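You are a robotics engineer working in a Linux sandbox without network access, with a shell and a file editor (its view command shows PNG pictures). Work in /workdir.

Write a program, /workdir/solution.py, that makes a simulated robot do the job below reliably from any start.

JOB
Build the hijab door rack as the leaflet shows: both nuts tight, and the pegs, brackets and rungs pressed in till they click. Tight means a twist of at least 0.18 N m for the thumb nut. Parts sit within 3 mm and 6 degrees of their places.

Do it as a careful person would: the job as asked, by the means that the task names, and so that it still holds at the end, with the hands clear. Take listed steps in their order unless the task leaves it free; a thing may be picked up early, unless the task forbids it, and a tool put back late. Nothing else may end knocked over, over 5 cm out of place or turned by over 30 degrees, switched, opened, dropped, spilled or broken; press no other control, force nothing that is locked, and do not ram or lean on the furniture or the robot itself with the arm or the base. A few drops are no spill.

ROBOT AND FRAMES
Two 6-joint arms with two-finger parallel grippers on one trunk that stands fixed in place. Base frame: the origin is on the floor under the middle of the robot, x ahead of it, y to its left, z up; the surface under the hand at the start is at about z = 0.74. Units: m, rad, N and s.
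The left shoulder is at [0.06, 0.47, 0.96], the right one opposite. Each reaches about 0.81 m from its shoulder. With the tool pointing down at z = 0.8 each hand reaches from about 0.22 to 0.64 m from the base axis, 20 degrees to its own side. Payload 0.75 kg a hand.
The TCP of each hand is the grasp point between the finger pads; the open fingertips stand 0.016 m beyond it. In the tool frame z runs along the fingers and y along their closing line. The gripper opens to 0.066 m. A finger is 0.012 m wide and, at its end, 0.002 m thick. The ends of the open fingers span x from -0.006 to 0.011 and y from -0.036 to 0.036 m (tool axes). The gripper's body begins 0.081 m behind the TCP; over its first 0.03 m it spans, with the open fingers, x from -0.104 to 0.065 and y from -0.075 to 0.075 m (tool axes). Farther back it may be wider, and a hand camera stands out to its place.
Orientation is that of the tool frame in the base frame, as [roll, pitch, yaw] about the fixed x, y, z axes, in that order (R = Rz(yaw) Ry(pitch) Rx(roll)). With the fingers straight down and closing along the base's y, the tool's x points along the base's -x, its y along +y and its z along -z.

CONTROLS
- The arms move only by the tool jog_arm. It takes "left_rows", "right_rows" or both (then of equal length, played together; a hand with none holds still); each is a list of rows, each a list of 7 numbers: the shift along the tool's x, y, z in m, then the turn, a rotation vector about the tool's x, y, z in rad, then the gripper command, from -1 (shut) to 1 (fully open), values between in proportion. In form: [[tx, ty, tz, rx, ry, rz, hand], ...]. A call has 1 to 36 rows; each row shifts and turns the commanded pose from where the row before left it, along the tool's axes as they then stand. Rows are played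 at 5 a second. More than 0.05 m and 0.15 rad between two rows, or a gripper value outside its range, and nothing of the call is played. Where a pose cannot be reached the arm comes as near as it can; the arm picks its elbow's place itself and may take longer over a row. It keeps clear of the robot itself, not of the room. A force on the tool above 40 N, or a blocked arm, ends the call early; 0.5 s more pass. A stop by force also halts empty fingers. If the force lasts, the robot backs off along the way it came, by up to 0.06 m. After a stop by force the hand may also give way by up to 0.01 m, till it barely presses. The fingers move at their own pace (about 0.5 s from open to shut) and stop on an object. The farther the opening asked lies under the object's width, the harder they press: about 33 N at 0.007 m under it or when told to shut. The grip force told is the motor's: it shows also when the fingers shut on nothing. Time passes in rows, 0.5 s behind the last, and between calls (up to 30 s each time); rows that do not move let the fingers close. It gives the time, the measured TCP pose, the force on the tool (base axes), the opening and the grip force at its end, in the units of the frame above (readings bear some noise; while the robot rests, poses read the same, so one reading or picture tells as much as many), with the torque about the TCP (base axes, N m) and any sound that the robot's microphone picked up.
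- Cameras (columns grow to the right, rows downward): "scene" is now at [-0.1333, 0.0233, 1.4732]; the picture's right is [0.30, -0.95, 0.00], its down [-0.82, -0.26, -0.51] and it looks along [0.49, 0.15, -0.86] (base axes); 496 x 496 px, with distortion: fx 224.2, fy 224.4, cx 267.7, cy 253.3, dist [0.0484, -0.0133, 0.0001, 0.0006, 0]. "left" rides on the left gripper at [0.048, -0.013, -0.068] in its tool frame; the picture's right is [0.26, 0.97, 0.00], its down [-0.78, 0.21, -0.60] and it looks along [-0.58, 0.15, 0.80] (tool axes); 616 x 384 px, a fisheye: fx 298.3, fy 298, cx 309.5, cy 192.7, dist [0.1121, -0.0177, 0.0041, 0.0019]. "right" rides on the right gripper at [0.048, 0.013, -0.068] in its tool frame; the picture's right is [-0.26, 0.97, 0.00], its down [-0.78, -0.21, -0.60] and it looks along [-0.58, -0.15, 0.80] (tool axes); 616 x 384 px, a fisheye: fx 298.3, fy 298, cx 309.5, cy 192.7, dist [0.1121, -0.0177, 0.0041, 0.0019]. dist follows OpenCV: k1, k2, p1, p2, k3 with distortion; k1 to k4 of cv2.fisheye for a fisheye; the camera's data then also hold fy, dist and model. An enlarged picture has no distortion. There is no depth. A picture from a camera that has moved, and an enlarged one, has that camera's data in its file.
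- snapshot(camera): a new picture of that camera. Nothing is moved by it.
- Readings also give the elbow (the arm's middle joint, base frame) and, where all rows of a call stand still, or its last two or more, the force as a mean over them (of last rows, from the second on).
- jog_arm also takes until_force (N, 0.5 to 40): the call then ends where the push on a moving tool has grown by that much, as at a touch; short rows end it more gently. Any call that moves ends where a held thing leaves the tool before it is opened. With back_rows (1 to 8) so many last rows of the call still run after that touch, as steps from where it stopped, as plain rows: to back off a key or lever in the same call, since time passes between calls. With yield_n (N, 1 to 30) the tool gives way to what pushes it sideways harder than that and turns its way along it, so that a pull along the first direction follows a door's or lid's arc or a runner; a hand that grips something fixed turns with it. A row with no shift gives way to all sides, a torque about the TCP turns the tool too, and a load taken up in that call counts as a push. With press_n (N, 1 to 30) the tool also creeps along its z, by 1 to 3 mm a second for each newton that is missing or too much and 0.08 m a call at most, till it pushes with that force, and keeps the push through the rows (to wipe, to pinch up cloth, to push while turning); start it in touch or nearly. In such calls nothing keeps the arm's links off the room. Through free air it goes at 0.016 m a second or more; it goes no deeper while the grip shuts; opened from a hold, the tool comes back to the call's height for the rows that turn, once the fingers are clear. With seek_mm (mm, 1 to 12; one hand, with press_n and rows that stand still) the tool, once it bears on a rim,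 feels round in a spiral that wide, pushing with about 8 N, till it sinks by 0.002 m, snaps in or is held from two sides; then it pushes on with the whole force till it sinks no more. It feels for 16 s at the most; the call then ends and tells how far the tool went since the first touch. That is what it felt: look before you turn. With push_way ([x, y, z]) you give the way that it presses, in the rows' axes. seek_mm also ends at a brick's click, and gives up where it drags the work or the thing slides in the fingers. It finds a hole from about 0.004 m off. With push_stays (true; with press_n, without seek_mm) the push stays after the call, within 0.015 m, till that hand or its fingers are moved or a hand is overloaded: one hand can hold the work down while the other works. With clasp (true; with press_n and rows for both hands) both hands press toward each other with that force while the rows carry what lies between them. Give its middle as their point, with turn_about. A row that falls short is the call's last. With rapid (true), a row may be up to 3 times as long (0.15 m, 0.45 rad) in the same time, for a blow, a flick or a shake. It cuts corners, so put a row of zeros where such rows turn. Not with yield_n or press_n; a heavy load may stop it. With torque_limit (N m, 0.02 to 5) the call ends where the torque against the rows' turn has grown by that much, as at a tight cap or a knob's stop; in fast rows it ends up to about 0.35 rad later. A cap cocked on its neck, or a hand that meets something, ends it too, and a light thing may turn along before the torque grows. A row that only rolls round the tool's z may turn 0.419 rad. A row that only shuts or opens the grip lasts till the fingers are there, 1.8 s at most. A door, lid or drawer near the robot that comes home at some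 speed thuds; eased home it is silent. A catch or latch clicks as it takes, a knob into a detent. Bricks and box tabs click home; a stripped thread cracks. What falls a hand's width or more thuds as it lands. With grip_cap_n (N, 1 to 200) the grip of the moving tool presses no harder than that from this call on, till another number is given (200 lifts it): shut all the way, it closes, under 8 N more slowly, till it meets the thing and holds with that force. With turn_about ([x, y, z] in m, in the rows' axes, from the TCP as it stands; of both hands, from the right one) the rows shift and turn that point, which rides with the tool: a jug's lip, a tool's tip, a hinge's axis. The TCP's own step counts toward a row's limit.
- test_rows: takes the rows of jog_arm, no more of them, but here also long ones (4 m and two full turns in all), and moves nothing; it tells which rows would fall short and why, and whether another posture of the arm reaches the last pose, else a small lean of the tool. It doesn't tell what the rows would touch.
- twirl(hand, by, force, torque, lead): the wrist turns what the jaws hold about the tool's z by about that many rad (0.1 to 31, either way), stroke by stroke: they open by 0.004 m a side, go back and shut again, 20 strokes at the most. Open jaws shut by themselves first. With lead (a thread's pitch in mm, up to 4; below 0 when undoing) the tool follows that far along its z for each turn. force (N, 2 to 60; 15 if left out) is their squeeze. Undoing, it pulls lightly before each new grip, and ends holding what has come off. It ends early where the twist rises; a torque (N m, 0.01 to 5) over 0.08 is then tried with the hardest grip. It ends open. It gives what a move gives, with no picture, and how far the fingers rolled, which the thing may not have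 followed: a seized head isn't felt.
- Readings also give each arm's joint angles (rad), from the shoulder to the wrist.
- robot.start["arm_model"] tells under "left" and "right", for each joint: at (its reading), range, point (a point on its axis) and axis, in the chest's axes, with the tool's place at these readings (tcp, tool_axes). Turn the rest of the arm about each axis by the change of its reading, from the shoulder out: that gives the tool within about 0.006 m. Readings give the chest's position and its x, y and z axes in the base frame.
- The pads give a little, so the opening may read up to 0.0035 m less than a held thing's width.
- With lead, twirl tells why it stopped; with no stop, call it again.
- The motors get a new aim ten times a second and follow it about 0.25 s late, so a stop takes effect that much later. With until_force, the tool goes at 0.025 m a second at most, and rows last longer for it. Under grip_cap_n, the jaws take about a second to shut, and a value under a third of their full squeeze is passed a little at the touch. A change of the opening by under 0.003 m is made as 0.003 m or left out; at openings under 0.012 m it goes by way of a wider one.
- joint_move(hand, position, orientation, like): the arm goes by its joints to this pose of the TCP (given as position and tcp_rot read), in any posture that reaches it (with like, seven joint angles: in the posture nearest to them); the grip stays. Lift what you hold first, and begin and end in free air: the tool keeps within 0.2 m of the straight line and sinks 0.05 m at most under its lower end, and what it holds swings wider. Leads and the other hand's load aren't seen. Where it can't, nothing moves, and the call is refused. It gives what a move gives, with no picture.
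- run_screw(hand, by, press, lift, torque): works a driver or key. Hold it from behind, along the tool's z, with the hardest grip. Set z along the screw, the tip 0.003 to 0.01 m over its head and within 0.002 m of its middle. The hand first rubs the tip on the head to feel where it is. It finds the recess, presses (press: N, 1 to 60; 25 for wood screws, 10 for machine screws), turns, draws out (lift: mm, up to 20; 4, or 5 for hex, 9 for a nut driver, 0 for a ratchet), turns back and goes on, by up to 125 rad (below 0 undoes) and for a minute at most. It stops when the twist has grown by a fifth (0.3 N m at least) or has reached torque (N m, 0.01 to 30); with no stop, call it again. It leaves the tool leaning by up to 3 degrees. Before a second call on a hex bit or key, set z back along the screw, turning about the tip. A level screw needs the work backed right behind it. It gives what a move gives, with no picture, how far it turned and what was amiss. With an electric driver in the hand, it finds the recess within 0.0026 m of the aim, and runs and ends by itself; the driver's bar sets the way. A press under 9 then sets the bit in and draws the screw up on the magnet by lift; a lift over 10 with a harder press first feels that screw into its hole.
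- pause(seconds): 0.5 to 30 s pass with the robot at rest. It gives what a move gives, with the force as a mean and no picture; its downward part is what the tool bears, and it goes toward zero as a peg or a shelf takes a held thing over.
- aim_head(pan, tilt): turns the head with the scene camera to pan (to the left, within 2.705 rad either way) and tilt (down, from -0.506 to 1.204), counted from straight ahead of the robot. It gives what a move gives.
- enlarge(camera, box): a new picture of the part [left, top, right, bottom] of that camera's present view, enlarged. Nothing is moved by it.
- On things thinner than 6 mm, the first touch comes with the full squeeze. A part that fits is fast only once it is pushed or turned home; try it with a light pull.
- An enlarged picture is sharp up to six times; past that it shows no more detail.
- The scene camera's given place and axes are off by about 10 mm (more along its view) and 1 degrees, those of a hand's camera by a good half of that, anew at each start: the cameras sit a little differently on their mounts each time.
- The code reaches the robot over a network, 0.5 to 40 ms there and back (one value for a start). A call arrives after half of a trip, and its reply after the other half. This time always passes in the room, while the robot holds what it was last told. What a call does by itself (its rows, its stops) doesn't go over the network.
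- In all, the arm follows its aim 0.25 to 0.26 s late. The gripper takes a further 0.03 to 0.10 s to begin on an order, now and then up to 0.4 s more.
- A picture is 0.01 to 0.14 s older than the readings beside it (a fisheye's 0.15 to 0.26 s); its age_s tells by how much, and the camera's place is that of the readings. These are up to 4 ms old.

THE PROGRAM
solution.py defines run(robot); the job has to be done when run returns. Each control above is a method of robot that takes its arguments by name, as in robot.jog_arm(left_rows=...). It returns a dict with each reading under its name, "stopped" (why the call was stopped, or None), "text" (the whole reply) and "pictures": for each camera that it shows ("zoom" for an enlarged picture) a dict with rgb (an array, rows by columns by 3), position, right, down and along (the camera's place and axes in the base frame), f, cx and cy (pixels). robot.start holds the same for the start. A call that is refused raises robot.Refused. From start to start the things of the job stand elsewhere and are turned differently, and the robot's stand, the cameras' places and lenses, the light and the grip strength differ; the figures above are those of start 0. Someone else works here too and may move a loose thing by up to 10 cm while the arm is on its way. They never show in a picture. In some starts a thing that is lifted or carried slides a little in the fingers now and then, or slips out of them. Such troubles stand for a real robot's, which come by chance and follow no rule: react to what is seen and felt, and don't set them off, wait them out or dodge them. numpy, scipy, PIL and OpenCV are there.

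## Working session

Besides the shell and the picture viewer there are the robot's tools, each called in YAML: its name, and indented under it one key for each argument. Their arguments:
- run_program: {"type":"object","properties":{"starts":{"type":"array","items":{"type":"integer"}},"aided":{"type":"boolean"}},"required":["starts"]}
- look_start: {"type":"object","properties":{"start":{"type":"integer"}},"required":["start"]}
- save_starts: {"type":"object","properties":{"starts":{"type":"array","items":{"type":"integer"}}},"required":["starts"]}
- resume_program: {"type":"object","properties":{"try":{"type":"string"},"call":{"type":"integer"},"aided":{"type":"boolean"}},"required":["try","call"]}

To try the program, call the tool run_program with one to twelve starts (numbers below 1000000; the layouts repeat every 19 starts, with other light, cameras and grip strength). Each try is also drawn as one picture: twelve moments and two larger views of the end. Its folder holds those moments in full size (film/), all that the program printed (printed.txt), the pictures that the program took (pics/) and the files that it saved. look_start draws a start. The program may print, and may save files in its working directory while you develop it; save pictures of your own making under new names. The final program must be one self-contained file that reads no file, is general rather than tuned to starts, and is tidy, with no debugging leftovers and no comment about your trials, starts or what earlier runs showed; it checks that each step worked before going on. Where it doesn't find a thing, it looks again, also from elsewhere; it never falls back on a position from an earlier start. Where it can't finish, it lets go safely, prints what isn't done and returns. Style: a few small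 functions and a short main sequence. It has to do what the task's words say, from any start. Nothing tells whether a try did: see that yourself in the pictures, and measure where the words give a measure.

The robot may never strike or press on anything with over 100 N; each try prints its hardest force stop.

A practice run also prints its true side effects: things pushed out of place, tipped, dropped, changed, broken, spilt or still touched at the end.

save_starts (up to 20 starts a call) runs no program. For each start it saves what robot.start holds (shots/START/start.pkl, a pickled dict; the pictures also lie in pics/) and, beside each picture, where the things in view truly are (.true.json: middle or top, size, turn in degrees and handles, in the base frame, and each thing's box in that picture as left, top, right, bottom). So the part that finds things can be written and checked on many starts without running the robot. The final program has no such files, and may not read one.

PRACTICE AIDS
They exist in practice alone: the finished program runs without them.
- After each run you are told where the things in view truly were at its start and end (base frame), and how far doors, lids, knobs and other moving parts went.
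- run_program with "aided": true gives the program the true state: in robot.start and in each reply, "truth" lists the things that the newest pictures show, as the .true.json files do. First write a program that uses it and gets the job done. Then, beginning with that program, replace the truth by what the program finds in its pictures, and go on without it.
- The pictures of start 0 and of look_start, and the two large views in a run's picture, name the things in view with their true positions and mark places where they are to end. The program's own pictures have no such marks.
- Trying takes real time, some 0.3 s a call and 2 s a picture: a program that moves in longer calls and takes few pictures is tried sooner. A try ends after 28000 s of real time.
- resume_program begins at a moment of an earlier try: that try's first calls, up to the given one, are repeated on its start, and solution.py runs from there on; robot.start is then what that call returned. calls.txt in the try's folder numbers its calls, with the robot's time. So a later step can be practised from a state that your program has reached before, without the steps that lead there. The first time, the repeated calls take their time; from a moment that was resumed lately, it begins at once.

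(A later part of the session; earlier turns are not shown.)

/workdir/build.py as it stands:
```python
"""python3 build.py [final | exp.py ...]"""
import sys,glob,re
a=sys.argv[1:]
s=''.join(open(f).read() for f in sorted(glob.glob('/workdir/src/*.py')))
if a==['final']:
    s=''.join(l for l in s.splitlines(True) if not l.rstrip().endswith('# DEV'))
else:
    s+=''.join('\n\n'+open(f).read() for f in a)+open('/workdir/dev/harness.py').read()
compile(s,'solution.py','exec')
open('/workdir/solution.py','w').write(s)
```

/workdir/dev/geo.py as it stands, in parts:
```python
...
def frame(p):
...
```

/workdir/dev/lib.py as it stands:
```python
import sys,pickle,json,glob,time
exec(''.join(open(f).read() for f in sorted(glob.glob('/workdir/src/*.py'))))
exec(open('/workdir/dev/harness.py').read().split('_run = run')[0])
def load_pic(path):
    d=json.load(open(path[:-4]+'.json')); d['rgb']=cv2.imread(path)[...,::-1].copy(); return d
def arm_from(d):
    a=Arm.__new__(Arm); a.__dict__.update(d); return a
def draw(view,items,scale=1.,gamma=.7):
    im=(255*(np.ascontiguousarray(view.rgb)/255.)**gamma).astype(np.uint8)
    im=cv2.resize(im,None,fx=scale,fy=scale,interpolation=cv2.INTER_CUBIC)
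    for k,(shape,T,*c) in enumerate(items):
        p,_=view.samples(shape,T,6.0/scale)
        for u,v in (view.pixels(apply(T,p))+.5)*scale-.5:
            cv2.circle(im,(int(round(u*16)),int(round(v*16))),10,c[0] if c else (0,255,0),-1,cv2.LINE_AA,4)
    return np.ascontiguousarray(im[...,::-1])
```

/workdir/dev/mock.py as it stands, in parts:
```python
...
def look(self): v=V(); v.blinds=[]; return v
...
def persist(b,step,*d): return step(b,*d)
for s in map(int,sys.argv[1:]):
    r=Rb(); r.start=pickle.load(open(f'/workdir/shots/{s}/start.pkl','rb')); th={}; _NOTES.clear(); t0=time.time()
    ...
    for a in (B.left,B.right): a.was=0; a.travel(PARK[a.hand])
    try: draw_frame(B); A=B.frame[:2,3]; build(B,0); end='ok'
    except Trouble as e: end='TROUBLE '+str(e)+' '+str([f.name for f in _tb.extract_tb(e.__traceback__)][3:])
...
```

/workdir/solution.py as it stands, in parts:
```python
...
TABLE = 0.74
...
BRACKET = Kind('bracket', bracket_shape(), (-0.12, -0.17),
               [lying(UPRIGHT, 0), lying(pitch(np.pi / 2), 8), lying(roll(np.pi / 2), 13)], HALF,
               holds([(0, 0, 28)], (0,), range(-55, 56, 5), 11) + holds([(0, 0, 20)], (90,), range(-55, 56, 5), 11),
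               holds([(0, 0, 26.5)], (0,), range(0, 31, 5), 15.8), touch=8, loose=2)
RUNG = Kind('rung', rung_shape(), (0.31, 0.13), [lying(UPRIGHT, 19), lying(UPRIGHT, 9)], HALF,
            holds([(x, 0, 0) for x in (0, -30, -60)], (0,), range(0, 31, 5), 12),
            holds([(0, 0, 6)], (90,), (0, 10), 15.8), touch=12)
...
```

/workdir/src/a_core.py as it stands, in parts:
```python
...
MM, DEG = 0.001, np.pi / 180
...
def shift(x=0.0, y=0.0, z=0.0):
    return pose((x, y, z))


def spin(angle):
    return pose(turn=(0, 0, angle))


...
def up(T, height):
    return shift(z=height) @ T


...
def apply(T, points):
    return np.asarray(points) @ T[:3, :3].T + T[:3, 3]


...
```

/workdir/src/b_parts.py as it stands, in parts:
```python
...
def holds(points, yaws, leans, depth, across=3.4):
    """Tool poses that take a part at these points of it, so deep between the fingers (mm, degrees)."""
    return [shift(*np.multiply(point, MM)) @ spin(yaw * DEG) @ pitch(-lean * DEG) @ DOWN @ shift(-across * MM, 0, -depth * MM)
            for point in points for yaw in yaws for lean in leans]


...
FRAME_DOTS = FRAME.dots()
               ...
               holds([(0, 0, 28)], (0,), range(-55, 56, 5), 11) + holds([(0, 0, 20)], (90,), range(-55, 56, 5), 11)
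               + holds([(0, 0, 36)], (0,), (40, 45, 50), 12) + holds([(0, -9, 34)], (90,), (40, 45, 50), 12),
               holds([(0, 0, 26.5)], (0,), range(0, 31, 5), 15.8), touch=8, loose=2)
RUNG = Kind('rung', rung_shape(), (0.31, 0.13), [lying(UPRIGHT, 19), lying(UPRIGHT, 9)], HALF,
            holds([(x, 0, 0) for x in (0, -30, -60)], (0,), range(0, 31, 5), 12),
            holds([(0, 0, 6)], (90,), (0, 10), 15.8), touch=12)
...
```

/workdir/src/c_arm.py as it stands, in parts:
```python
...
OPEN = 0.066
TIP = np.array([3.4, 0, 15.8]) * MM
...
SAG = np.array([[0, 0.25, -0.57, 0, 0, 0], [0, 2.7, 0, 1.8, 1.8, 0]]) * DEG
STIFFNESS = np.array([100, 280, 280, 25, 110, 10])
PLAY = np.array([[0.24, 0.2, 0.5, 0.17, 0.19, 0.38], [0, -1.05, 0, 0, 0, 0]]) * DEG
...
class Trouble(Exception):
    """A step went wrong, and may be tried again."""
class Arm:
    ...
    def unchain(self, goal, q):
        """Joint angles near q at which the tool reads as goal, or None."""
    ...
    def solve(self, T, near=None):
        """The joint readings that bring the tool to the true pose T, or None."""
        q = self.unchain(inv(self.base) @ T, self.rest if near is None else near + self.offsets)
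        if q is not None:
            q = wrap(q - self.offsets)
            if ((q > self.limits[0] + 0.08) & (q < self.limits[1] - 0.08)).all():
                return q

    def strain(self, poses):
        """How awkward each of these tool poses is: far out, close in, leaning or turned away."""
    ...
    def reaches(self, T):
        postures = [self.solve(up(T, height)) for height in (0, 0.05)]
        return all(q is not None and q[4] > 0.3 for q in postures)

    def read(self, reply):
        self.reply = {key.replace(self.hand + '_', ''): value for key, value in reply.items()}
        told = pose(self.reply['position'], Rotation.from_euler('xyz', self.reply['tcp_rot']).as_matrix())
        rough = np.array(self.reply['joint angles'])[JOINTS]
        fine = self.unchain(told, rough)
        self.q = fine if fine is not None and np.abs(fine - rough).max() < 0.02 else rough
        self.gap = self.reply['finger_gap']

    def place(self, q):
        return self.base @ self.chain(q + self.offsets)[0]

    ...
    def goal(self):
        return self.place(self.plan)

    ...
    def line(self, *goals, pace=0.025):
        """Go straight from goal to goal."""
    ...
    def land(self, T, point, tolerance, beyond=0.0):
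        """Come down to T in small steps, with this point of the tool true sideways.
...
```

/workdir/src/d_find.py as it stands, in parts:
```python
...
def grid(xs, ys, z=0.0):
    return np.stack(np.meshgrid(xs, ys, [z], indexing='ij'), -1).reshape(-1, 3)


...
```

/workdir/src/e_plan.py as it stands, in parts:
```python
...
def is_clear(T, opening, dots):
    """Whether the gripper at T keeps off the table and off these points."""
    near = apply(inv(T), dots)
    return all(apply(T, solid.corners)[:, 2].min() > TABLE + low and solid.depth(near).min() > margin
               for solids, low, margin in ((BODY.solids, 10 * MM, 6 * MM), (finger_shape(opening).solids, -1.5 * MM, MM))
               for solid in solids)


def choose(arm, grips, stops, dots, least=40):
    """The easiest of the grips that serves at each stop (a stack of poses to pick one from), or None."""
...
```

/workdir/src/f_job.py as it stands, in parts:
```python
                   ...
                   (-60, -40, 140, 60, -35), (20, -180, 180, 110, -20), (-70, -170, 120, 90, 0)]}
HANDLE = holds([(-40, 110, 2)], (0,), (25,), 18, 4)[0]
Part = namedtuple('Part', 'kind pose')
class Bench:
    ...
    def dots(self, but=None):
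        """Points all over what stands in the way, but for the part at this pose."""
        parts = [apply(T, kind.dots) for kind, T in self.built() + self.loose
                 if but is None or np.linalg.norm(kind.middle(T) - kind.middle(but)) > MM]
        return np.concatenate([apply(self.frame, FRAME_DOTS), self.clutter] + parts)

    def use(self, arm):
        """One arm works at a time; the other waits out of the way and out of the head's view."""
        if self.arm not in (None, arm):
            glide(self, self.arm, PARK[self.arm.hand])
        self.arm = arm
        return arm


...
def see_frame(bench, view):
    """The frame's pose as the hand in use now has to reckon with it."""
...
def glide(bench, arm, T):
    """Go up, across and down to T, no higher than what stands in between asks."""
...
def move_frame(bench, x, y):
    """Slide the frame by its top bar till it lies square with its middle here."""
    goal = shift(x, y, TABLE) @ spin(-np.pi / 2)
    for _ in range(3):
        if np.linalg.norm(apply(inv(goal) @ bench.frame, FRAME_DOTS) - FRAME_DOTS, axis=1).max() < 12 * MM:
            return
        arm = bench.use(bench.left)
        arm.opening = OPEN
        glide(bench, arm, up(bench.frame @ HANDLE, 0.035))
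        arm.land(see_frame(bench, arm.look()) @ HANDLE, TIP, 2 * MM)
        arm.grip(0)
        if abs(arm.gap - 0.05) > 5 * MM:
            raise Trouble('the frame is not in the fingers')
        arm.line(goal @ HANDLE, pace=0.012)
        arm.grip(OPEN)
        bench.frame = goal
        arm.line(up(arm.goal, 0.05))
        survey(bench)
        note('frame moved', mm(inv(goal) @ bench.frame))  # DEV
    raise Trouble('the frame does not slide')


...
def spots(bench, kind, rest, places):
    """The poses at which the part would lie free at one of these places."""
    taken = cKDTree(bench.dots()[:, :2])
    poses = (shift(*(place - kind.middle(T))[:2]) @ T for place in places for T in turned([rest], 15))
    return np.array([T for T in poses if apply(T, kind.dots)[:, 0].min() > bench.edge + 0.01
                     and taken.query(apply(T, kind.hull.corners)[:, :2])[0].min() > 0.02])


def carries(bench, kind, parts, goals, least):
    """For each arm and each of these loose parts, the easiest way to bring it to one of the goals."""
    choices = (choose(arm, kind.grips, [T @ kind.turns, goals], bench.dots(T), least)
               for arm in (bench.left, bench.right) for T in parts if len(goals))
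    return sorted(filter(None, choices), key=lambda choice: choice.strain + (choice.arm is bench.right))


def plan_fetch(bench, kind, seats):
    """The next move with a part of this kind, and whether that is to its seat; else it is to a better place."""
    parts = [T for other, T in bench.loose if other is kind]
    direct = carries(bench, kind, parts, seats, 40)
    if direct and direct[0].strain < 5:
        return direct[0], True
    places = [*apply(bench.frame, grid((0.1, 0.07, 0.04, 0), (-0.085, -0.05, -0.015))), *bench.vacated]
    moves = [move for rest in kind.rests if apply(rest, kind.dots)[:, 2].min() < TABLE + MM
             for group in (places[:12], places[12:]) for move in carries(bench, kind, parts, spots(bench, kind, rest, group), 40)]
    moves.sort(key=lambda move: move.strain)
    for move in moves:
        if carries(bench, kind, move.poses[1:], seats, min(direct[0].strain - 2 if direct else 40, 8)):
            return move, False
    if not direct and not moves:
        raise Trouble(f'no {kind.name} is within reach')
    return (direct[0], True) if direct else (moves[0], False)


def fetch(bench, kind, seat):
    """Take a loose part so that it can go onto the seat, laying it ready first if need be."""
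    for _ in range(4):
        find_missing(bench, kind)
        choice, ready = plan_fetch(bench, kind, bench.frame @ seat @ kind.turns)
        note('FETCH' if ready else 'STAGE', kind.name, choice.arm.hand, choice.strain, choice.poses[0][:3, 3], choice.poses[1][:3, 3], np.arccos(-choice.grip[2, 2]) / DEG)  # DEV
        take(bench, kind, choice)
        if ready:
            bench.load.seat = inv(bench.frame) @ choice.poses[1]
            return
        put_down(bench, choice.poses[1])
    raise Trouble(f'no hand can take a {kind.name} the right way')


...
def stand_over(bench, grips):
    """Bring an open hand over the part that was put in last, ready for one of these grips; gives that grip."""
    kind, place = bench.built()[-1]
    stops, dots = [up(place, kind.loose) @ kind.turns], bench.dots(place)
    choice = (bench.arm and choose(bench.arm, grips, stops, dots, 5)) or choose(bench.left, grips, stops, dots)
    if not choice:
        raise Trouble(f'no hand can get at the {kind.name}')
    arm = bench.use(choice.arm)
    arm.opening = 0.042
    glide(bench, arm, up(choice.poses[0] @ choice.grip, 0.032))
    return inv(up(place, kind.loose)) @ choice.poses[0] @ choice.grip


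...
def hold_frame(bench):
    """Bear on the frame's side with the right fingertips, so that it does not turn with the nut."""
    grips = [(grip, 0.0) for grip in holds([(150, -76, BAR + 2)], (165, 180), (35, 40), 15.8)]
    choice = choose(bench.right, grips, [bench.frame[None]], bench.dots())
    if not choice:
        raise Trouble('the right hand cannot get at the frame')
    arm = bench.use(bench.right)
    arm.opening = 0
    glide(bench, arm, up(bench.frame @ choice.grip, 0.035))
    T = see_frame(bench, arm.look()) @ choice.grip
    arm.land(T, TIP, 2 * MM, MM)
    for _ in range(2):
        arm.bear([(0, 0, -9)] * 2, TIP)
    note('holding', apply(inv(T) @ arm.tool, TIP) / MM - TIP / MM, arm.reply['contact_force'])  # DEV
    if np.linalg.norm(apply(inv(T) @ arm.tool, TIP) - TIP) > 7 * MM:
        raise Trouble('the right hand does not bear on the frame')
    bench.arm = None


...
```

```bash
cd /workdir && python3 - <<'E'
s=open('src/c_arm.py').read()
s=s.replace("for height in (0, 0.05)]","for height in (-0.005, 0.05)]")
s=s.replace("((q > self.limits[0] + 0.08) & (q < self.limits[1] - 0.08)).all()","((q > self.limits[0] + MARGIN) & (q < self.limits[1] - MARGIN)).all()")
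s=s.replace("STIFFNESS = ","MARGIN = np.array([0.08, 0.005, 0.08, 0.08, 0.08, 0.08])\nSTIFFNESS = ")
open('src/c_arm.py','w').write(s)
s=open('src/f_job.py').read()
a=s.index('def plan_fetch('); b=s.index('def fetch(')
s=s[:a]+'''def plan_fetch(bench, kind, seats):
    """The next move with a part of this kind, and whether that is to its seat; else it is to a handier place."""
    parts = [T for other, T in bench.loose if other is kind]
    direct = carries(bench, kind, parts, seats, 40)
    if direct and (direct[0].strain < 5 or kind is RUNG):
        return direct[0], True
    rests = [rest for rest in kind.rests if apply(rest, kind.dots)[:, 2].min() < TABLE + MM]
    for places in (apply(bench.frame, grid((0.1, 0.07, 0.04, 0), (-0.085, -0.05, -0.015))), bench.vacated):
        moves = [move for rest in rests for move in carries(bench, kind, parts, spots(bench, kind, rest, places), 40)]
        for move in sorted(moves, key=lambda move: move.strain):
            if places is bench.vacated or carries(bench, kind, move.poses[1:], seats, 8):
                return move, False
        if direct:
            return direct[0], True
    raise Trouble(f'no {kind.name} is within reach')


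'''+s[b:]
s=s.replace("HANDLE = holds([(-40, 110, 2)], (0,), (25,), 18, 4)[0]","HANDLES = [(grip, OPEN) for grip in holds([(-25, 110, 2), (-75, 110, 2)], (0,), (10, 25), 18, 4)]")
s=s.replace('''        arm = bench.use(bench.left)
        arm.opening = OPEN
        glide(bench, arm, up(bench.frame @ HANDLE, 0.035))
        arm.land(see_frame(bench, arm.look()) @ HANDLE, TIP, 2 * MM)
''','''        arm = bench.use(bench.left)
        handle, arm.opening = must(choose(arm, HANDLES, [bench.frame[None], goal[None]], bench.dots()), 'frame').grip, OPEN
        glide(bench, arm, up(bench.frame @ handle, 0.035))
        arm.land(see_frame(bench, arm.look()) @ handle, TIP, 2 * MM)
''').replace("arm.line(goal @ HANDLE, pace=0.012)","arm.line(goal @ handle, pace=0.012)")
s=s.replace('''    choice = (bench.arm and choose(bench.arm, grips, stops, dots, 5)) or choose(bench.left, grips, stops, dots)
    if not choice:
        raise Trouble(f'no hand can get at the {kind.name}')
''','''    choice = must(bench.arm and choose(bench.arm, grips, stops, dots, 5) or choose(bench.left, grips, stops, dots), kind.name)
''').replace('''    choice = choose(bench.right, grips, [bench.frame[None]], bench.dots())
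    if not choice:
        raise Trouble('the right hand cannot get at the frame')
''','''    choice = must(choose(bench.right, grips, [bench.frame[None]], bench.dots()), 'frame')
''')
open('src/f_job.py','w').write(s)
open('src/e_plan.py','a').write('''

def must(choice, name):
    if not choice:
        raise Trouble(f'the hand cannot get at the {name}')
    return choice
''')
E
(python3 dev/mock.py 0 1 2 3 4 5 6 7 8 9 > /tmp/a.txt 2>&1 & python3 dev/mock.py 10 11 12 13 14 15 16 17 18 > /tmp/b.txt 2>&1; wait); cat /tmp/a.txt /tmp/b.txt | sed 's/plL0\/0 //'
```

```text
0 25s [0.36 0.22] [0.39 0.2 ] ok plL1/10 SR2/20 brL1/0 SR2/20 brL1/0 SR2/20 brL1/5 brR3/25 brR1/15 brR3/20 ruL2/10 ruL6/25 ruR4/25
1 22s [0.36 0.23] [0.39 0.22] ok plL1/10 brL4/25 SR2/20 brL0/0 SR2/20 brL0/5 brR4/30 brR4/25 brR2/15 ruL1/5 ruL4/20 ruR5/30
2 31s [0.39 0.25] [0.39 0.23] ok plL1/10 SR3/25 brL0/0 SR3/25 brL0/0 SR3/20 brL0/5 brL4/30 brR3/15 brR4/25 ruL1/5 ruL3/15 ruR6/30
3 30s [0.36 0.22] [0.39 0.22] ok plL1/10 SR2/20 brL0/0 SR2/20 brL0/0 SR2/20 brL0/5 brR4/30 brR2/15 SR4/30 brL0/0 ruL3/20 ruL7/30 ruR5/30
4 28s [0.37 0.23] [0.39 0.23] TROUBLE no hand can take a rung the right way ['install', 'fetch'] plL1/10 brL3/15 SR3/25 brL0/0 SR3/25 brL0/5 SR3/25 brL0/0 brR2/20 brR1/15 ruL5/25 SR1/15 SR0/0 SR0/0 SR0/0
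     rung [ 0.57 -0.03] -1 left bound inf None
     rung [ 0.57 -0.03] -1 right bound 2.3 (np.float64(2.3), 30, 26)
     rung [ 0.42 -0.18] 30 left bound inf None
     rung [ 0.42 -0.18] 30 right bound 0.0 (np.float64(0.0), 0, 26)
5 26s [0.38 0.25] [0.39 0.21] ok plL1/10 SR2/20 brL1/0 SR2/20 brL0/0 SR2/20 brL0/5 brR5/30 brR1/15 SR7/40 brL0/0 ruL1/10 ruL5/25 ruR4/30
6 26s [0.37 0.23] [0.39 0.21] ok plL1/10 SR2/20 brL1/0 SR2/20 brL1/0 SR2/20 brL0/5 brR4/25 brR2/15 SR10/45 brL0/0 ruL2/10 ruL5/20 ruR4/30
7 27s [0.37 0.23] [0.39 0.21] ok plL1/10 SR2/20 brL1/0 SR2/20 brL0/0 SR2/20 brL1/5 brR4/25 brR4/25 SR8/40 brL1/0 ruL1/5 ruL4/20 ruR4/30
8 6s [0.37 0.24] [0.37 0.24] TROUBLE the hand cannot get at the frame ['return_frame', 'move_frame', 'must'] plL2/20
     peg [0.38 0.46] 87 left bound 0.0 (np.float64(0.0), 0, 34)
     peg [0.38 0.46] 87 right bound inf None
     peg [0.43 0.45] 87 left bound 0.0 (np.float64(0.0), 0, 34)
     peg [0.43 0.45] 87 right bound inf None
     peg [0.49 0.45] 87 left bound 0.0 (np.float64(0.0), 0, 34)
     peg [0.49 0.45] 87 right bound inf None
     peg [0.54 0.45] 87 left bound 0.0 (np.float64(0.0), 0, 34)
     peg [0.54 0.45] 87 right bound inf None
     peg [0.6  0.45] 87 left bound 0.0 (np.float64(0.0), 0, 34)
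     peg [0.6  0.45] 87 right bound inf None
9 6s [0.37 0.24] [0.37 0.24] TROUBLE the hand cannot get at the frame ['return_frame', 'move_frame', 'must'] plL1/10
     peg [0.37 0.46] 87 left bound 0.0 (np.float64(0.0), 0, 34)
     peg [0.37 0.46] 87 right bound inf None
     peg [0.42 0.46] 87 left bound 0.0 (np.float64(0.0), 0, 34)
     peg [0.42 0.46] 87 right bound inf None
     peg [0.47 0.45] 87 left bound 0.0 (np.float64(0.0), 0, 34)
     peg [0.47 0.45] 87 right bound inf None
     peg [0.53 0.45] 87 left bound 0.0 (np.float64(0.0), 0, 34)
     peg [0.53 0.45] 87 right bound inf None
     peg [0.58 0.45] 87 left bound 0.0 (np.float64(0.0), 0, 34)
     peg [0.58 0.45] 87 right bound inf None
10 24s [0.36 0.23] [0.39 0.2 ] ok plL1/10 SR2/15 brL1/0 SR2/15 brL1/0 SR2/15 brL1/5 brR3/25 brR4/30 SR6/40 brL0/0 ruL1/10 ruL5/25 ruR4/25
11 5s [0.38 0.24] [0.38 0.24] TROUBLE the hand cannot get at the frame ['return_frame', 'move_frame', 'must'] plL1/10
     peg [0.29 0.45] 89 left bound 0.6 (np.float64(0.6), 0, 34)
     peg [0.29 0.45] 89 right bound inf None
     peg [0.34 0.45] 89 left bound 0.0 (np.float64(0.0), 0, 34)
     peg [0.34 0.45] 89 right bound inf None
     peg [0.4  0.45] 89 left bound 0.0 (np.float64(0.0), 0, 34)
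     peg [0.4  0.45] 89 right bound inf None
     peg [0.45 0.45] 89 left bound 0.0 (np.float64(0.0), 0, 34)
     peg [0.45 0.45] 89 right bound inf None
     peg [0.51 0.45] 89 left bound 0.0 (np.float64(0.0), 0, 34)
     peg [0.51 0.45] 89 right bound inf None
12 23s [0.38 0.25] [0.39 0.22] ok plL1/10 brL1/15 SR2/20 brL1/0 SR2/20 brL1/5 brR4/25 brR2/15 SR5/35 brL0/0 ruL3/15 ruL7/30 ruR5/30
13 28s [0.37 0.23] [0.39 0.21] ok plL1/10 SR2/20 brL1/0 SR2/20 brL0/0 SR2/20 brL0/5 brR4/25 SR7/40 brL0/0 SR6/40 brL0/0 ruL2/10 ruL5/25 ruR4/30
14 0s [0.37 0.23] [0.41 0.2 ] TROUBLE the hand cannot get at the frame ['must'] 
     plate [0.48 0.57] -90 left bound 0.0 (np.float64(0.0), 0, 38)
     plate [0.48 0.57] -90 right bound inf None
     plate [0.58 0.57] -90 left bound 0.0 (np.float64(0.0), 0, 38)
     plate [0.58 0.57] -90 right bound inf None
15 25s [0.33 0.17] [0.36 0.17] ok plL1/10 SR0/10 brL0/0 SR1/10 brL0/0 SR1/10 brL1/5 brR2/15 brR1/5 SR8/40 brL0/0 ruL4/20 ruR3/25 ruR2/15
16 5s [0.38 0.24] [0.38 0.24] TROUBLE the hand cannot get at the frame ['return_frame', 'move_frame', 'must'] plL1/10
     peg [0.35 0.45] 90 left bound 0.0 (np.float64(0.0), 0, 34)
     peg [0.35 0.45] 90 right bound inf None
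     peg [0.41 0.45] 90 left bound 0.0 (np.float64(0.0), 0, 34)
     peg [0.41 0.45] 90 right bound inf None
     peg [0.46 0.45] 90 left bound 0.0 (np.float64(0.0), 0, 34)
     peg [0.46 0.45] 90 right bound inf None
     peg [0.52 0.45] 90 left bound 0.0 (np.float64(0.0), 0, 34)
     peg [0.52 0.45] 90 right bound inf None
     peg [0.57 0.45] 90 left bound 0.0 (np.float64(0.0), 0, 34)
     peg [0.57 0.45] 90 right bound inf None
17 36s [0.36 0.23] [0.39 0.23] ok plL1/10 SR2/25 brL0/0 SR3/25 brL0/0 SR3/25 brL0/5 SR3/20 brL0/0 brR2/20 brR1/10 ruL1/10 ruL4/20 ruR6/30
18 5s [0.38 0.24] [0.38 0.24] TROUBLE the hand cannot get at the frame ['return_frame', 'move_frame', 'must'] plL1/10
     peg [0.35 0.45] 91 left bound 0.0 (np.float64(0.0), 0, 34)
     peg [0.35 0.45] 91 right bound inf None
     peg [0.41 0.45] 91 left bound 0.0 (np.float64(0.0), 0, 34)
     peg [0.41 0.45] 91 right bound inf None
     peg [0.46 0.46] 91 left bound 0.0 (np.float64(0.0), 0, 34)
     peg [0.46 0.46] 91 right bound inf None
     peg [0.51 0.46] 91 left bound 0.0 (np.float64(0.0), 0, 34)
     peg [0.51 0.46] 91 right bound inf None
     peg [0.57 0.46] 91 left bound 0.0 (np.float64(0.0), 0, 34)
     peg [0.57 0.46] 91 right bound inf None
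```

```bash
cd /workdir && python3 - <<'E'
s=open('src/b_parts.py').read()
s=s.replace("holds([(x, 0, 0) for x in (0, -30, -60)], (0,), range(0, 31, 5), 12)","holds([(x, 0, 0) for x in (0, -30, -60, -85)], (0,), range(0, 46, 5), 12)")
open('src/b_parts.py','w').write(s)
s=open('src/f_job.py').read()
s=s.replace('''        return np.concatenate([apply(self.frame, FRAME_DOTS), self.clutter] + parts)
''','''        return np.concatenate([self.clutter, *parts] + [apply(self.frame, FRAME_DOTS)] * (but is not self.frame))
''').replace("[bench.frame[None], goal[None]], bench.dots())","[bench.frame[None], goal[None]], bench.dots(bench.frame))")
open('src/f_job.py','w').write(s)
E
(python3 dev/mock.py 3 4 8 9 > /tmp/a.txt 2>&1 & python3 dev/mock.py 11 14 16 18 > /tmp/b.txt 2>&1; wait); cat /tmp/a.txt /tmp/b.txt | sed 's/plL0\/0 //' | head -30; python3 build.py
```

```text
3 34s [0.36 0.22] [0.39 0.22] ok plL1/10 SR2/20 brL0/0 SR2/20 brL0/0 SR2/20 brL0/5 brR4/30 brR2/15 SR4/30 brL0/0 ruL2/15 ruL6/25 ruR3/25
4 33s [0.37 0.23] [0.39 0.23] ok plL1/10 brL3/15 SR3/25 brL0/0 SR3/25 brL0/5 SR3/25 brL0/0 brR2/20 brR1/15 ruL3/20 ruL8/30 ruR4/30
8 34s [0.37 0.24] [0.39 0.23] ok plL2/20 brL5/30 SR3/25 brL0/0 SR3/25 brL0/5 SR3/25 brL0/0 brR3/20 brR5/30 ruL1/0 ruL2/10 ruR4/30
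9 36s [0.37 0.24] [0.39 0.21] ok plL1/10 SR2/20 brL1/0 SR2/20 brL1/0 SR2/20 brL0/5 brR4/25 brR2/15 brR1/5 ruL1/10 ruL5/20 ruR3/20
11 34s [0.38 0.24] [0.39 0.22] ok plL1/10 SR2/20 brL0/0 SR2/20 brL0/0 SR2/20 brL0/5 brR5/30 brR2/20 brR2/10 ruL1/5 ruL3/20 ruR3/25
14 34s [0.35 0.21] [0.39 0.21] ok plL1/10 SR2/20 brL0/0 SR2/20 brL1/0 SR2/20 brL0/5 brL4/25 brR2/15 brR4/25 ruL1/5 ruL4/20 ruR3/25
16 26s [0.38 0.24] [0.39 0.21] TROUBLE no bracket is within reach ['install', 'fetch', 'plan_fetch'] plL1/10 SR2/20 brL1/0 SR2/20 brL0/0 SR2/20 brL0/5 brR4/25 brR1/15
     bracket [ 0.66 -0.07] -94 left bound inf None
     bracket [ 0.66 -0.07] -94 right bound inf None
18 33s [0.38 0.24] [0.39 0.22] TROUBLE no bracket is within reach ['install', 'fetch', 'plan_fetch'] plL1/10 SR2/20 brL0/0 SR3/20 brL0/0 SR3/20 brL0/5 SR3/20 brL0/0 SR6/40 brL0/0
     bracket [ 0.67 -0.04] -67 left bound inf None
     bracket [ 0.67 -0.04] -67 right bound 6.6 None
        [ 0.    1.13 16.64] 55 11.0 [ 0.68  1.23  0.78 -0.88  0.3   4.16] False [(39, 10), (-15, -26), (89, 45), (13, -2), (27, -1), (13, 5), (27, 2)]
        [ 0.    1.42 16.75] 50 11.3 [ 0.68  1.25  0.67 -0.54  0.42  3.82] False [(47, 16), (-3, -19), (92, 47), (13, 2), (31, 3), (13, 8), (31, 7)]
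        [ 0.    2.95 21.96] 50 8.3 [ 0.67  1.27  0.61 -0.49  0.45  0.63] False [(53, 20), (32, 6), (18, -4), (13, 16), (35, 7), (13, 9), (35, 8)]
        [ 0.    2.77 22.21] 55 7.8 [ 0.68  1.24  0.74 -0.81  0.32  0.94] False [(44, 14), (22, -2), (9, -11), (13, 11), (30, 2), (13, 5), (30, 4)]
        [ 0.  -6.6 36.4] 45 7.5 [ 0.67  1.23  0.61 -0.36  0.57  0.5 ] False [(75, 36), (56, 23), (41, 12), (28, 28), (54, 26), (28, 19), (54, 27)]
        [ 0.   -6.81 36.6 ] 50 6.6 [ 0.68  1.18  0.76 -0.56  0.41  0.7 ] True [(67, 30), (47, 16), (32, 6), (28, 24), (49, 22), (28, 17), (49, 23)]
```

```bash
cd /workdir && python3 - <<'E'
s=open('src/b_parts.py').read()
s=s.replace("holds([(0, -9, 34)], (90,), (40, 45, 50), 12)","holds([(0, -9, 34)], (70, 90, 110), (35, 40, 45, 50), 12)")
open('src/b_parts.py','w').write(s)
s=open('src/f_job.py').read()
s=s.replace("for move in sorted(moves, key=lambda move: move.strain):","for move in sorted(moves, key=lambda move: (-round(move.poses[0][0, 3], 2), move.strain)):")
open('src/f_job.py','w').write(s)
E
sed -i 's/^    if end!=.ok.:/    if end!="ok" and len(sys.argv)<3:/' dev/mock.py
(python3 dev/mock.py 0 1 2 3 4 5 6 7 8 9 > /tmp/a.txt 2>&1 & python3 dev/mock.py 10 11 12 13 14 15 16 17 18 > /tmp/b.txt 2>&1; wait); cat /tmp/a.txt /tmp/b.txt | sed 's/plL0\/0 //; s/ruL.*//'; python3 build.py
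```

```text
0 27s [0.36 0.22] [0.39 0.2 ] ok plL1/10 SR2/20 brL1/0 SR2/20 brL1/0 SR2/20 brL0/5 brR3/25 brR2/15 brR1/5 
1 23s [0.36 0.23] [0.39 0.22] ok plL1/10 brL4/25 SR2/20 brL0/0 SR2/20 brL0/5 brR4/30 brR3/20 brR2/10 
2 36s [0.39 0.25] [0.39 0.23] ok plL1/10 SR3/25 brL0/0 SR3/25 brL0/0 SR3/25 brL0/5 brL4/30 brR3/15 brR2/10 
3 33s [0.36 0.22] [0.39 0.22] ok plL1/10 SR4/30 brL1/0 SR2/20 brL0/0 SR2/20 brL0/5 brR4/30 brR2/15 brR1/10 
4 30s [0.37 0.23] [0.39 0.23] ok plL1/10 brL3/15 SR3/25 brL0/0 SR3/25 brL0/5 SR3/20 brL0/0 brR2/20 brR1/15 
5 35s [0.38 0.25] [0.39 0.21] ok plL1/10 SR5/35 brL1/0 SR3/25 brL1/0 SR2/20 brL0/5 SR2/20 brL1/0 brR1/15 brR1/10 
6 27s [0.37 0.23] [0.39 0.21] ok plL1/10 SR7/40 brL1/0 SR2/20 brL1/0 SR2/20 brL1/5 brR4/25 brR2/15 brR1/10 
7 29s [0.37 0.23] [0.39 0.21] ok plL1/10 SR8/40 brL0/0 SR3/25 brL1/0 SR2/20 brL1/5 brR4/25 brR1/15 brR1/5 
8 29s [0.37 0.24] [0.39 0.23] ok plL2/20 brL5/30 SR5/30 brL0/0 SR3/25 brL0/5 SR3/25 brL0/0 brR3/20 brR2/15 
9 30s [0.37 0.24] [0.39 0.21] ok plL1/10 SR2/20 brL0/0 SR2/20 brL1/0 SR2/20 brL1/5 brR4/25 brR2/15 brR1/10 
10 27s [0.36 0.23] [0.39 0.2 ] ok plL1/10 SR5/35 brL1/0 SR4/25 brL1/0 SR2/15 brL1/5 brR3/25 brR1/15 brR1/5 
11 32s [0.38 0.24] [0.39 0.22] ok plL1/10 SR2/20 brL0/0 SR2/20 brL0/0 SR2/20 brL0/5 brR4/30 brR2/20 brR2/10 
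12 25s [0.38 0.25] [0.39 0.22] ok plL1/10 brL1/15 SR5/35 brL1/0 SR2/20 brL1/5 brR4/25 brR2/15 brR1/10 
13 31s [0.37 0.23] [0.39 0.21] ok plL1/10 SR6/40 brL1/0 SR6/35 brL1/0 SR2/20 brL0/5 brR4/25 brR2/15 brR1/10 
14 33s [0.35 0.21] [0.39 0.21] ok plL1/10 SR3/25 brL0/0 SR2/20 brL1/0 SR2/20 brL0/5 brL4/25 brR1/15 brR1/10 
15 26s [0.33 0.17] [0.36 0.17] ok plL1/10 SR8/40 brL1/0 SR0/10 brL0/0 SR1/10 brL1/5 brR1/15 brR1/5 brR0/0 
16 30s [0.38 0.24] [0.39 0.21] ok plL1/10 SR9/45 brL1/0 SR2/20 brL1/0 SR2/20 brL0/5 brR4/25 brR1/15 brR1/10 
17 34s [0.36 0.23] [0.39 0.23] ok plL1/10 SR3/25 brL0/0 SR3/25 brL0/0 SR2/25 brL0/5 brL5/35 brR2/20 brR1/10 
18 29s [0.38 0.24] [0.39 0.22] TROUBLE no bracket is within reach ['install', 'fetch', 'plan_fetch'] plL1/10 SR5/35 brL1/0 SR2/20 brL0/0 SR3/20 brL0/5 SR3/20 brL0/0 brR2/15
```

```bash
cd /workdir && cat > /tmp/d18.py <<'E'
s=open('/workdir/dev/mock.py').read()
exec(s[:s.index("    try: draw_frame")].replace("map(int,sys.argv[1:])","[18]"))
B.frame=shift(.39,.22,TABLE)@spin(-90*DEG)
T=max((T for k,T in B.loose if k is BRACKET),key=lambda T:T[0,3]); print([T[:2,3] for k,T in B.loose if k is BRACKET]); dots=B.dots(T); arm=B.right
S=spots(B,BRACKET,BRACKET.rests[0],apply(B.frame, grid((0.1, 0.07, 0.04, 0), (-0.085, -0.05, -0.015))))
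for g,o in BRACKET.grips:
    for P in T@BRACKET.turns:
        W=P@g; st=arm.strain(W[None])[0]
        if st<20 and g[2,3]>.03:
            print(apply(g,[0,0,.012])/MM,round(np.arccos(-g[2,2])/DEG),round(st,1),arm.unchain(W,arm.rest),arm.reaches(W),is_clear(W,o,dots),'| spots',len(S),sum(arm.strain(S@g)<20),sum(is_clear(Q@g,o,dots) and arm.strain((Q@g)[None])[0]<20 for Q in S),sum(arm.reaches(Q@g) and is_clear(Q@g,o,dots) for Q in S))
E
python3 /tmp/d18.py
```

```text
[array([ 0.29, -0.17]), array([ 0.5 , -0.19]), array([ 0.35, -0.16]), array([ 0.47, -0.15]), array([ 0.67, -0.04]), array([ 0.67, -0.16])]
[ 0.    3.44 20.83] 30 5.4 [ 0.54  1.2   0.61 -0.31  0.89  0.64] True True | spots 272 32 32 31
[ 0.    3.36 21.13] 35 3.9 [ 0.55  1.13  0.79 -0.44  0.73  0.77] True True | spots 272 43 43 39
[ 0.    3.25 21.42] 40 3.5 [ 0.56  1.08  0.91 -0.6   0.61  0.93] True True | spots 272 50 50 42
[ 0.    3.11 21.7 ] 45 4.0 [ 0.57  1.06  1.01 -0.83  0.51  1.16] True True | spots 272 55 47 32
[ 0.89 -6.55 36.19] 40 6.4 [ 0.63  1.18  0.66 -0.68  0.97  1.25] True True | spots 272 56 56 48
[ 0.82 -6.74 36.4 ] 45 6.1 [ 0.65  1.15  0.76 -0.83  0.91  1.39] True True | spots 272 63 63 45
[ 0.75 -6.95 36.6 ] 50 6.3 [ 0.67  1.14  0.83 -0.98  0.87  1.53] True True | spots 272 70 70 42
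[ 0.   -6.21 35.95] 35 3.1 [ 0.56  1.05  0.88 -0.45  0.71  0.79] True True | spots 272 49 49 47
[ 0.   -6.4  36.19] 40 3.2 [ 0.57  1.02  0.99 -0.62  0.6   0.96] True True | spots 272 54 54 49
[ 0.  -6.6 36.4] 45 4.0 [ 0.58  1.    1.08 -0.85  0.51  1.19] True True | spots 272 63 63 44
[ 0.   -6.81 36.6 ] 50 4.9 [ 0.6   0.99  1.16 -1.14  0.47  1.47] True True | spots 272 68 68 43
[-0.95 -6.38 35.95] 35 2.4 [ 0.49  1.    0.99 -0.11  0.54  0.18] True True | spots 272 46 46 45
[-0.89 -6.55 36.19] 40 3.1 [ 0.49  0.96  1.11 -0.18  0.38  0.25] True True | spots 272 56 56 51
[-0.82 -6.74 36.4 ] 45 3.9 [ 0.49  0.94  1.2  -0.34  0.23  0.41] False True | spots 272 64 64 43
[-0.75 -6.95 36.6 ] 50 4.8 [ 0.5   0.93  1.28 -0.93  0.11  1.  ] False True | spots 272 68 68 40
```

```bash
cd /workdir && sed -i 's/key=lambda T:T\[0,3\]); print/key=lambda T:T[0,3]+T[1,3]); print/' /tmp/d18.py && python3 /tmp/d18.py
```

```text
[array([ 0.29, -0.17]), array([ 0.5 , -0.19]), array([ 0.35, -0.16]), array([ 0.47, -0.15]), array([ 0.67, -0.04]), array([ 0.67, -0.16])]
[ 0.  -6.6 36.4] 45 7.5 [ 0.67  1.23  0.61 -0.36  0.57  0.5 ] False True | spots 272 63 63 44
[ 0.   -6.81 36.6 ] 50 6.6 [ 0.68  1.18  0.76 -0.56  0.41  0.7 ] True False | spots 272 68 68 43
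[-0.82 -6.74 36.4 ] 45 7.0 [ 0.59  1.21  0.65  0.23  0.52 -0.32] False True | spots 272 64 64 43
[-0.75 -6.95 36.6 ] 50 6.2 [ 0.58  1.16  0.8   0.39  0.35 -0.48] True False | spots 272 68 68 40
```

```bash
cd /workdir && sed -i 's/holds(\[(0, -9, 34)\], (70, 90, 110), (35, 40, 45, 50), 12)/holds([(0, -10, 36)], (70, 90, 110), (35, 40, 45, 48, 51), 12)/' src/b_parts.py && python3 /tmp/d18.py && (python3 dev/mock.py 18 6 & python3 dev/mock.py 16 15; wait); python3 build.py
```

```text
[array([ 0.29, -0.17]), array([ 0.5 , -0.19]), array([ 0.35, -0.16]), array([ 0.47, -0.15]), array([ 0.67, -0.04]), array([ 0.67, -0.16])]
[ 0.  -7.6 38.4] 45 7.3 [ 0.67  1.22  0.62 -0.36  0.57  0.5 ] False True | spots 272 63 63 47
[ 0.   -7.72 38.53] 48 6.7 [ 0.68  1.18  0.72 -0.47  0.46  0.61] True True | spots 272 65 65 44
[ 0.   -7.86 38.64] 51 6.4 [ 0.68  1.16  0.8  -0.62  0.38  0.76] True True | spots 272 68 68 42
[-0.82 -7.74 38.4 ] 45 6.8 [ 0.59  1.2   0.66  0.24  0.51 -0.32] True True | spots 272 64 64 44
[-0.78 -7.86 38.53] 48 6.2 [ 0.58  1.17  0.76  0.32  0.41 -0.4 ] True True | spots 272 67 67 44
[-0.73 -7.99 38.64] 51 6.0 [ 0.58  1.14  0.83  0.44  0.31 -0.53] True False | spots 272 69 69 39
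16 30s [0.38 0.24] [0.39 0.21] ok plL0/0 plL1/10 SR9/45 brL1/0 SR2/20 brL1/0 SR2/20 brL0/5 brR4/25 brR1/15 brR1/10 ruL1/5 ruL3/20 ruR3/25
18 35s [0.38 0.24] [0.39 0.22] ok plL0/0 plL1/10 SR5/35 brL1/0 SR11/48 brL1/0 SR2/20 brL0/5 SR3/20 brL0/0 brR2/15 brR1/10 ruL1/5 ruL5/20 ruR3/25
15 25s [0.33 0.17] [0.36 0.17] ok plL0/0 plL1/10 SR8/40 brL1/0 SR0/10 brL0/0 SR1/10 brL1/5 brR1/15 brR1/5 brR0/0 ruL3/15 ruR2/20 ruR1/10
6 26s [0.37 0.23] [0.39 0.21] ok plL0/0 plL1/10 SR7/40 brL1/0 SR2/20 brL1/0 SR2/20 brL1/5 brR4/25 brR2/15 brR1/10 ruL1/5 ruL4/20 ruR3/25
```

run_program:
  starts: [0,18,15]
  aided: true

```text
start 0: the program ran to its end; ended at 1695 s after 1441 calls; force stops 2, the hardest at 40 N; side effects: none; picture: runs/034_start0/film.png
truly, at the start (base frame, m): rack frame middle [0.501, 0.216, 0.755], turned -87.0 degrees; hanging plate middle [0.499, 0.559, 0.755], turned -85.0 degrees; hanging plate middle [0.596, 0.568, 0.755], turned -85.0 degrees; rung bracket middle [0.448, -0.211, 0.761], turned -89.0 degrees; rung bracket middle [0.359, -0.174, 0.761], turned -100.0 degrees; rung bracket middle [0.494, -0.184, 0.761], turned -83.0 degrees; rung bracket middle [0.483, -0.146, 0.761], turned -86.0 degrees; rung bracket middle [0.612, -0.178, 0.761], turned -90.0 degrees; rung bracket middle [0.554, -0.183, 0.761], turned -98.0 degrees; rung middle [0.455, -0.009, 0.759], turned 1.0 degrees; rung middle [0.456, -0.057, 0.759], turned 1.0 degrees; rung middle [0.456, -0.105, 0.759], turned 1.0 degrees; scarf peg middle [0.379, 0.457, 0.773], turned 82.0 degrees; scarf peg middle [0.432, 0.45, 0.773], turned 82.0 degrees; scarf peg middle [0.486, 0.442, 0.773], turned 82.0 degrees; scarf peg middle [0.539, 0.435, 0.773], turned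 82.0 degrees
truly, at the end (base frame, m): rack frame middle [0.386, 0.204, 0.755], turned -90.0 degrees; hanging plate middle [0.514, 0.053, 0.756], turned -94.0 degrees; rung bracket middle [0.293, 0.053, 0.775], turned -90.0 degrees; rung bracket middle [0.423, 0.054, 0.775], turned -90.0 degrees; rung bracket middle [0.29, 0.353, 0.775], turned -90.0 degrees; rung bracket middle [0.358, 0.054, 0.775], turned -88.0 degrees; rung bracket middle [0.42, 0.354, 0.775], turned 91.0 degrees; rung bracket middle [0.355, 0.354, 0.775], turned 92.0 degrees; rung middle [0.449, -0.019, 0.759], turned 1.0 degrees; rung middle [0.458, -0.067, 0.759], turned 1.0 degrees; rung middle [0.458, -0.115, 0.759], turned 2.0 degrees; scarf peg middle [0.491, 0.205, 0.773], turned 56.0 degrees; scarf peg middle [0.492, 0.155, 0.773], turned 55.0 degrees; scarf peg middle [0.492, 0.105, 0.774], turned 59.0 degrees; thumb nut middle [0.506, 0.055, 0.764], turned 4.0 degrees; rung rest middle [0.459, -0.067, 0.75], turned -89.0 degrees
not done: stopped in row 4 (left hand): the held thing left the tool; the commanded pose is now the measured one

start 18: the program ran to its end; ended at 145 s after 126 calls; force stops 0; side effects: none; picture: runs/034_start18/film.png
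truly, at the start (base frame, m): rack frame middle [0.427, 0.226, 0.755], turned -82.0 degrees; hanging plate middle [0.525, 0.58, 0.755], turned -101.0 degrees; hanging plate middle [0.621, 0.56, 0.755], turned -101.0 degrees; rung bracket middle [0.293, -0.174, 0.761], turned -110.0 degrees; rung bracket middle [0.503, -0.19, 0.761], turned -116.0 degrees; rung bracket middle [0.35, -0.156, 0.761], turned -122.0 degrees; rung bracket middle [0.474, -0.15, 0.761], turned -95.0 degrees; rung bracket middle [0.667, -0.04, 0.761], turned -67.0 degrees; rung bracket middle [0.672, -0.164, 0.761], turned -88.0 degrees; rung middle [0.445, -0.002, 0.759], turned 5.0 degrees; rung middle [0.449, -0.05, 0.759], turned 5.0 degrees; rung middle [0.453, -0.098, 0.759], turned 5.0 degrees; scarf peg middle [0.352, 0.453, 0.773], turned 91.0 degrees; scarf peg middle [0.406, 0.454, 0.773], turned 91.0 degrees; scarf peg middle [0.46, 0.455, 0.773], turned 91.0 degrees; scarf peg middle [0.514, 0.456, 0.773], turned 91.0 degrees
truly, at the end (base frame, m): rack frame middle [0.385, 0.244, 0.755], turned -90.0 degrees; hanging plate middle [0.525, 0.58, 0.755], turned -101.0 degrees; hanging plate middle [0.621, 0.56, 0.755], turned -101.0 degrees; rung bracket middle [0.293, -0.174, 0.761], turned -110.0 degrees; rung bracket middle [0.503, -0.19, 0.761], turned -116.0 degrees; rung bracket middle [0.35, -0.156, 0.761], turned -122.0 degrees; rung bracket middle [0.474, -0.15, 0.761], turned -95.0 degrees; rung bracket middle [0.667, -0.04, 0.761], turned -67.0 degrees; rung bracket middle [0.672, -0.164, 0.761], turned -88.0 degrees; rung middle [0.445, -0.002, 0.759], turned 5.0 degrees; rung middle [0.449, -0.05, 0.759], turned 5.0 degrees; rung middle [0.453, -0.098, 0.759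], turned 5.0 degrees; scarf peg middle [0.352, 0.453, 0.773], turned 91.0 degrees; scarf peg middle [0.406, 0.454, 0.773], turned 91.0 degrees; scarf peg middle [0.46, 0.455, 0.773], turned 91.0 degrees; scarf peg middle [0.514, 0.456, 0.773], turned 91.0 degrees
not done: the right arm cannot reach there

start 15: the program ran to its end; ended at 2 s after 1 calls; force stops 0; side effects: none; picture: runs/034_start15/film.png
truly, at the start (base frame, m): rack frame middle [0.411, 0.178, 0.755], turned -89.0 degrees; hanging plate middle [0.427, 0.507, 0.755], turned -66.0 degrees; hanging plate middle [0.516, 0.547, 0.755], turned -66.0 degrees; rung bracket middle [0.319, -0.231, 0.761], turned -84.0 degrees; rung bracket middle [0.315, -0.192, 0.761], turned -100.0 degrees; rung bracket middle [0.391, -0.203, 0.761], turned -88.0 degrees; rung bracket middle [0.44, -0.199, 0.761], turned -109.0 degrees; rung bracket middle [0.513, -0.222, 0.761], turned -79.0 degrees; rung bracket middle [0.687, -0.184, 0.761], turned -121.0 degrees; rung middle [0.455, -0.032, 0.759], turned 4.0 degrees; rung middle [0.459, -0.08, 0.759], turned 4.0 degrees; rung middle [0.462, -0.128, 0.759], turned 4.0 degrees; scarf peg middle [0.342, 0.389, 0.773], turned 89.0 degrees; scarf peg middle [0.396, 0.387, 0.773], turned 89.0 degrees; scarf peg middle [0.45, 0.386, 0.773], turned 89.0 degrees; scarf peg middle [0.504, 0.385, 0.773], turned 89.0 degrees
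truly, at the end (base frame, m): rack frame middle [0.411, 0.178, 0.755], turned -89.0 degrees; hanging plate middle [0.427, 0.507, 0.755], turned -66.0 degrees; hanging plate middle [0.516, 0.547, 0.755], turned -66.0 degrees; rung bracket middle [0.319, -0.231, 0.761], turned -84.0 degrees; rung bracket middle [0.315, -0.192, 0.761], turned -100.0 degrees; rung bracket middle [0.391, -0.203, 0.761], turned -88.0 degrees; rung bracket middle [0.44, -0.199, 0.761], turned -109.0 degrees; rung bracket middle [0.513, -0.222, 0.761], turned -79.0 degrees; rung bracket middle [0.687, -0.184, 0.761], turned -121.0 degrees; rung middle [0.455, -0.032, 0.759], turned 4.0 degrees; rung middle [0.459, -0.08, 0.759], turned 4.0 degrees; rung middle [0.462, -0.128, 0.759], turned 4.0 degrees; scarf peg middle [0.342, 0.389, 0.773], turned 89.0 degrees; scarf peg middle [0.396, 0.387, 0.773], turned 89.0 degrees; scarf peg middle [0.45, 0.386, 0.773], turned 89.0 degrees; scarf peg middle [0.504, 0.385, 0.773], turned 89.0 degrees
e arm was blocked (hand on something outside); the commanded pose is now the measured one
```

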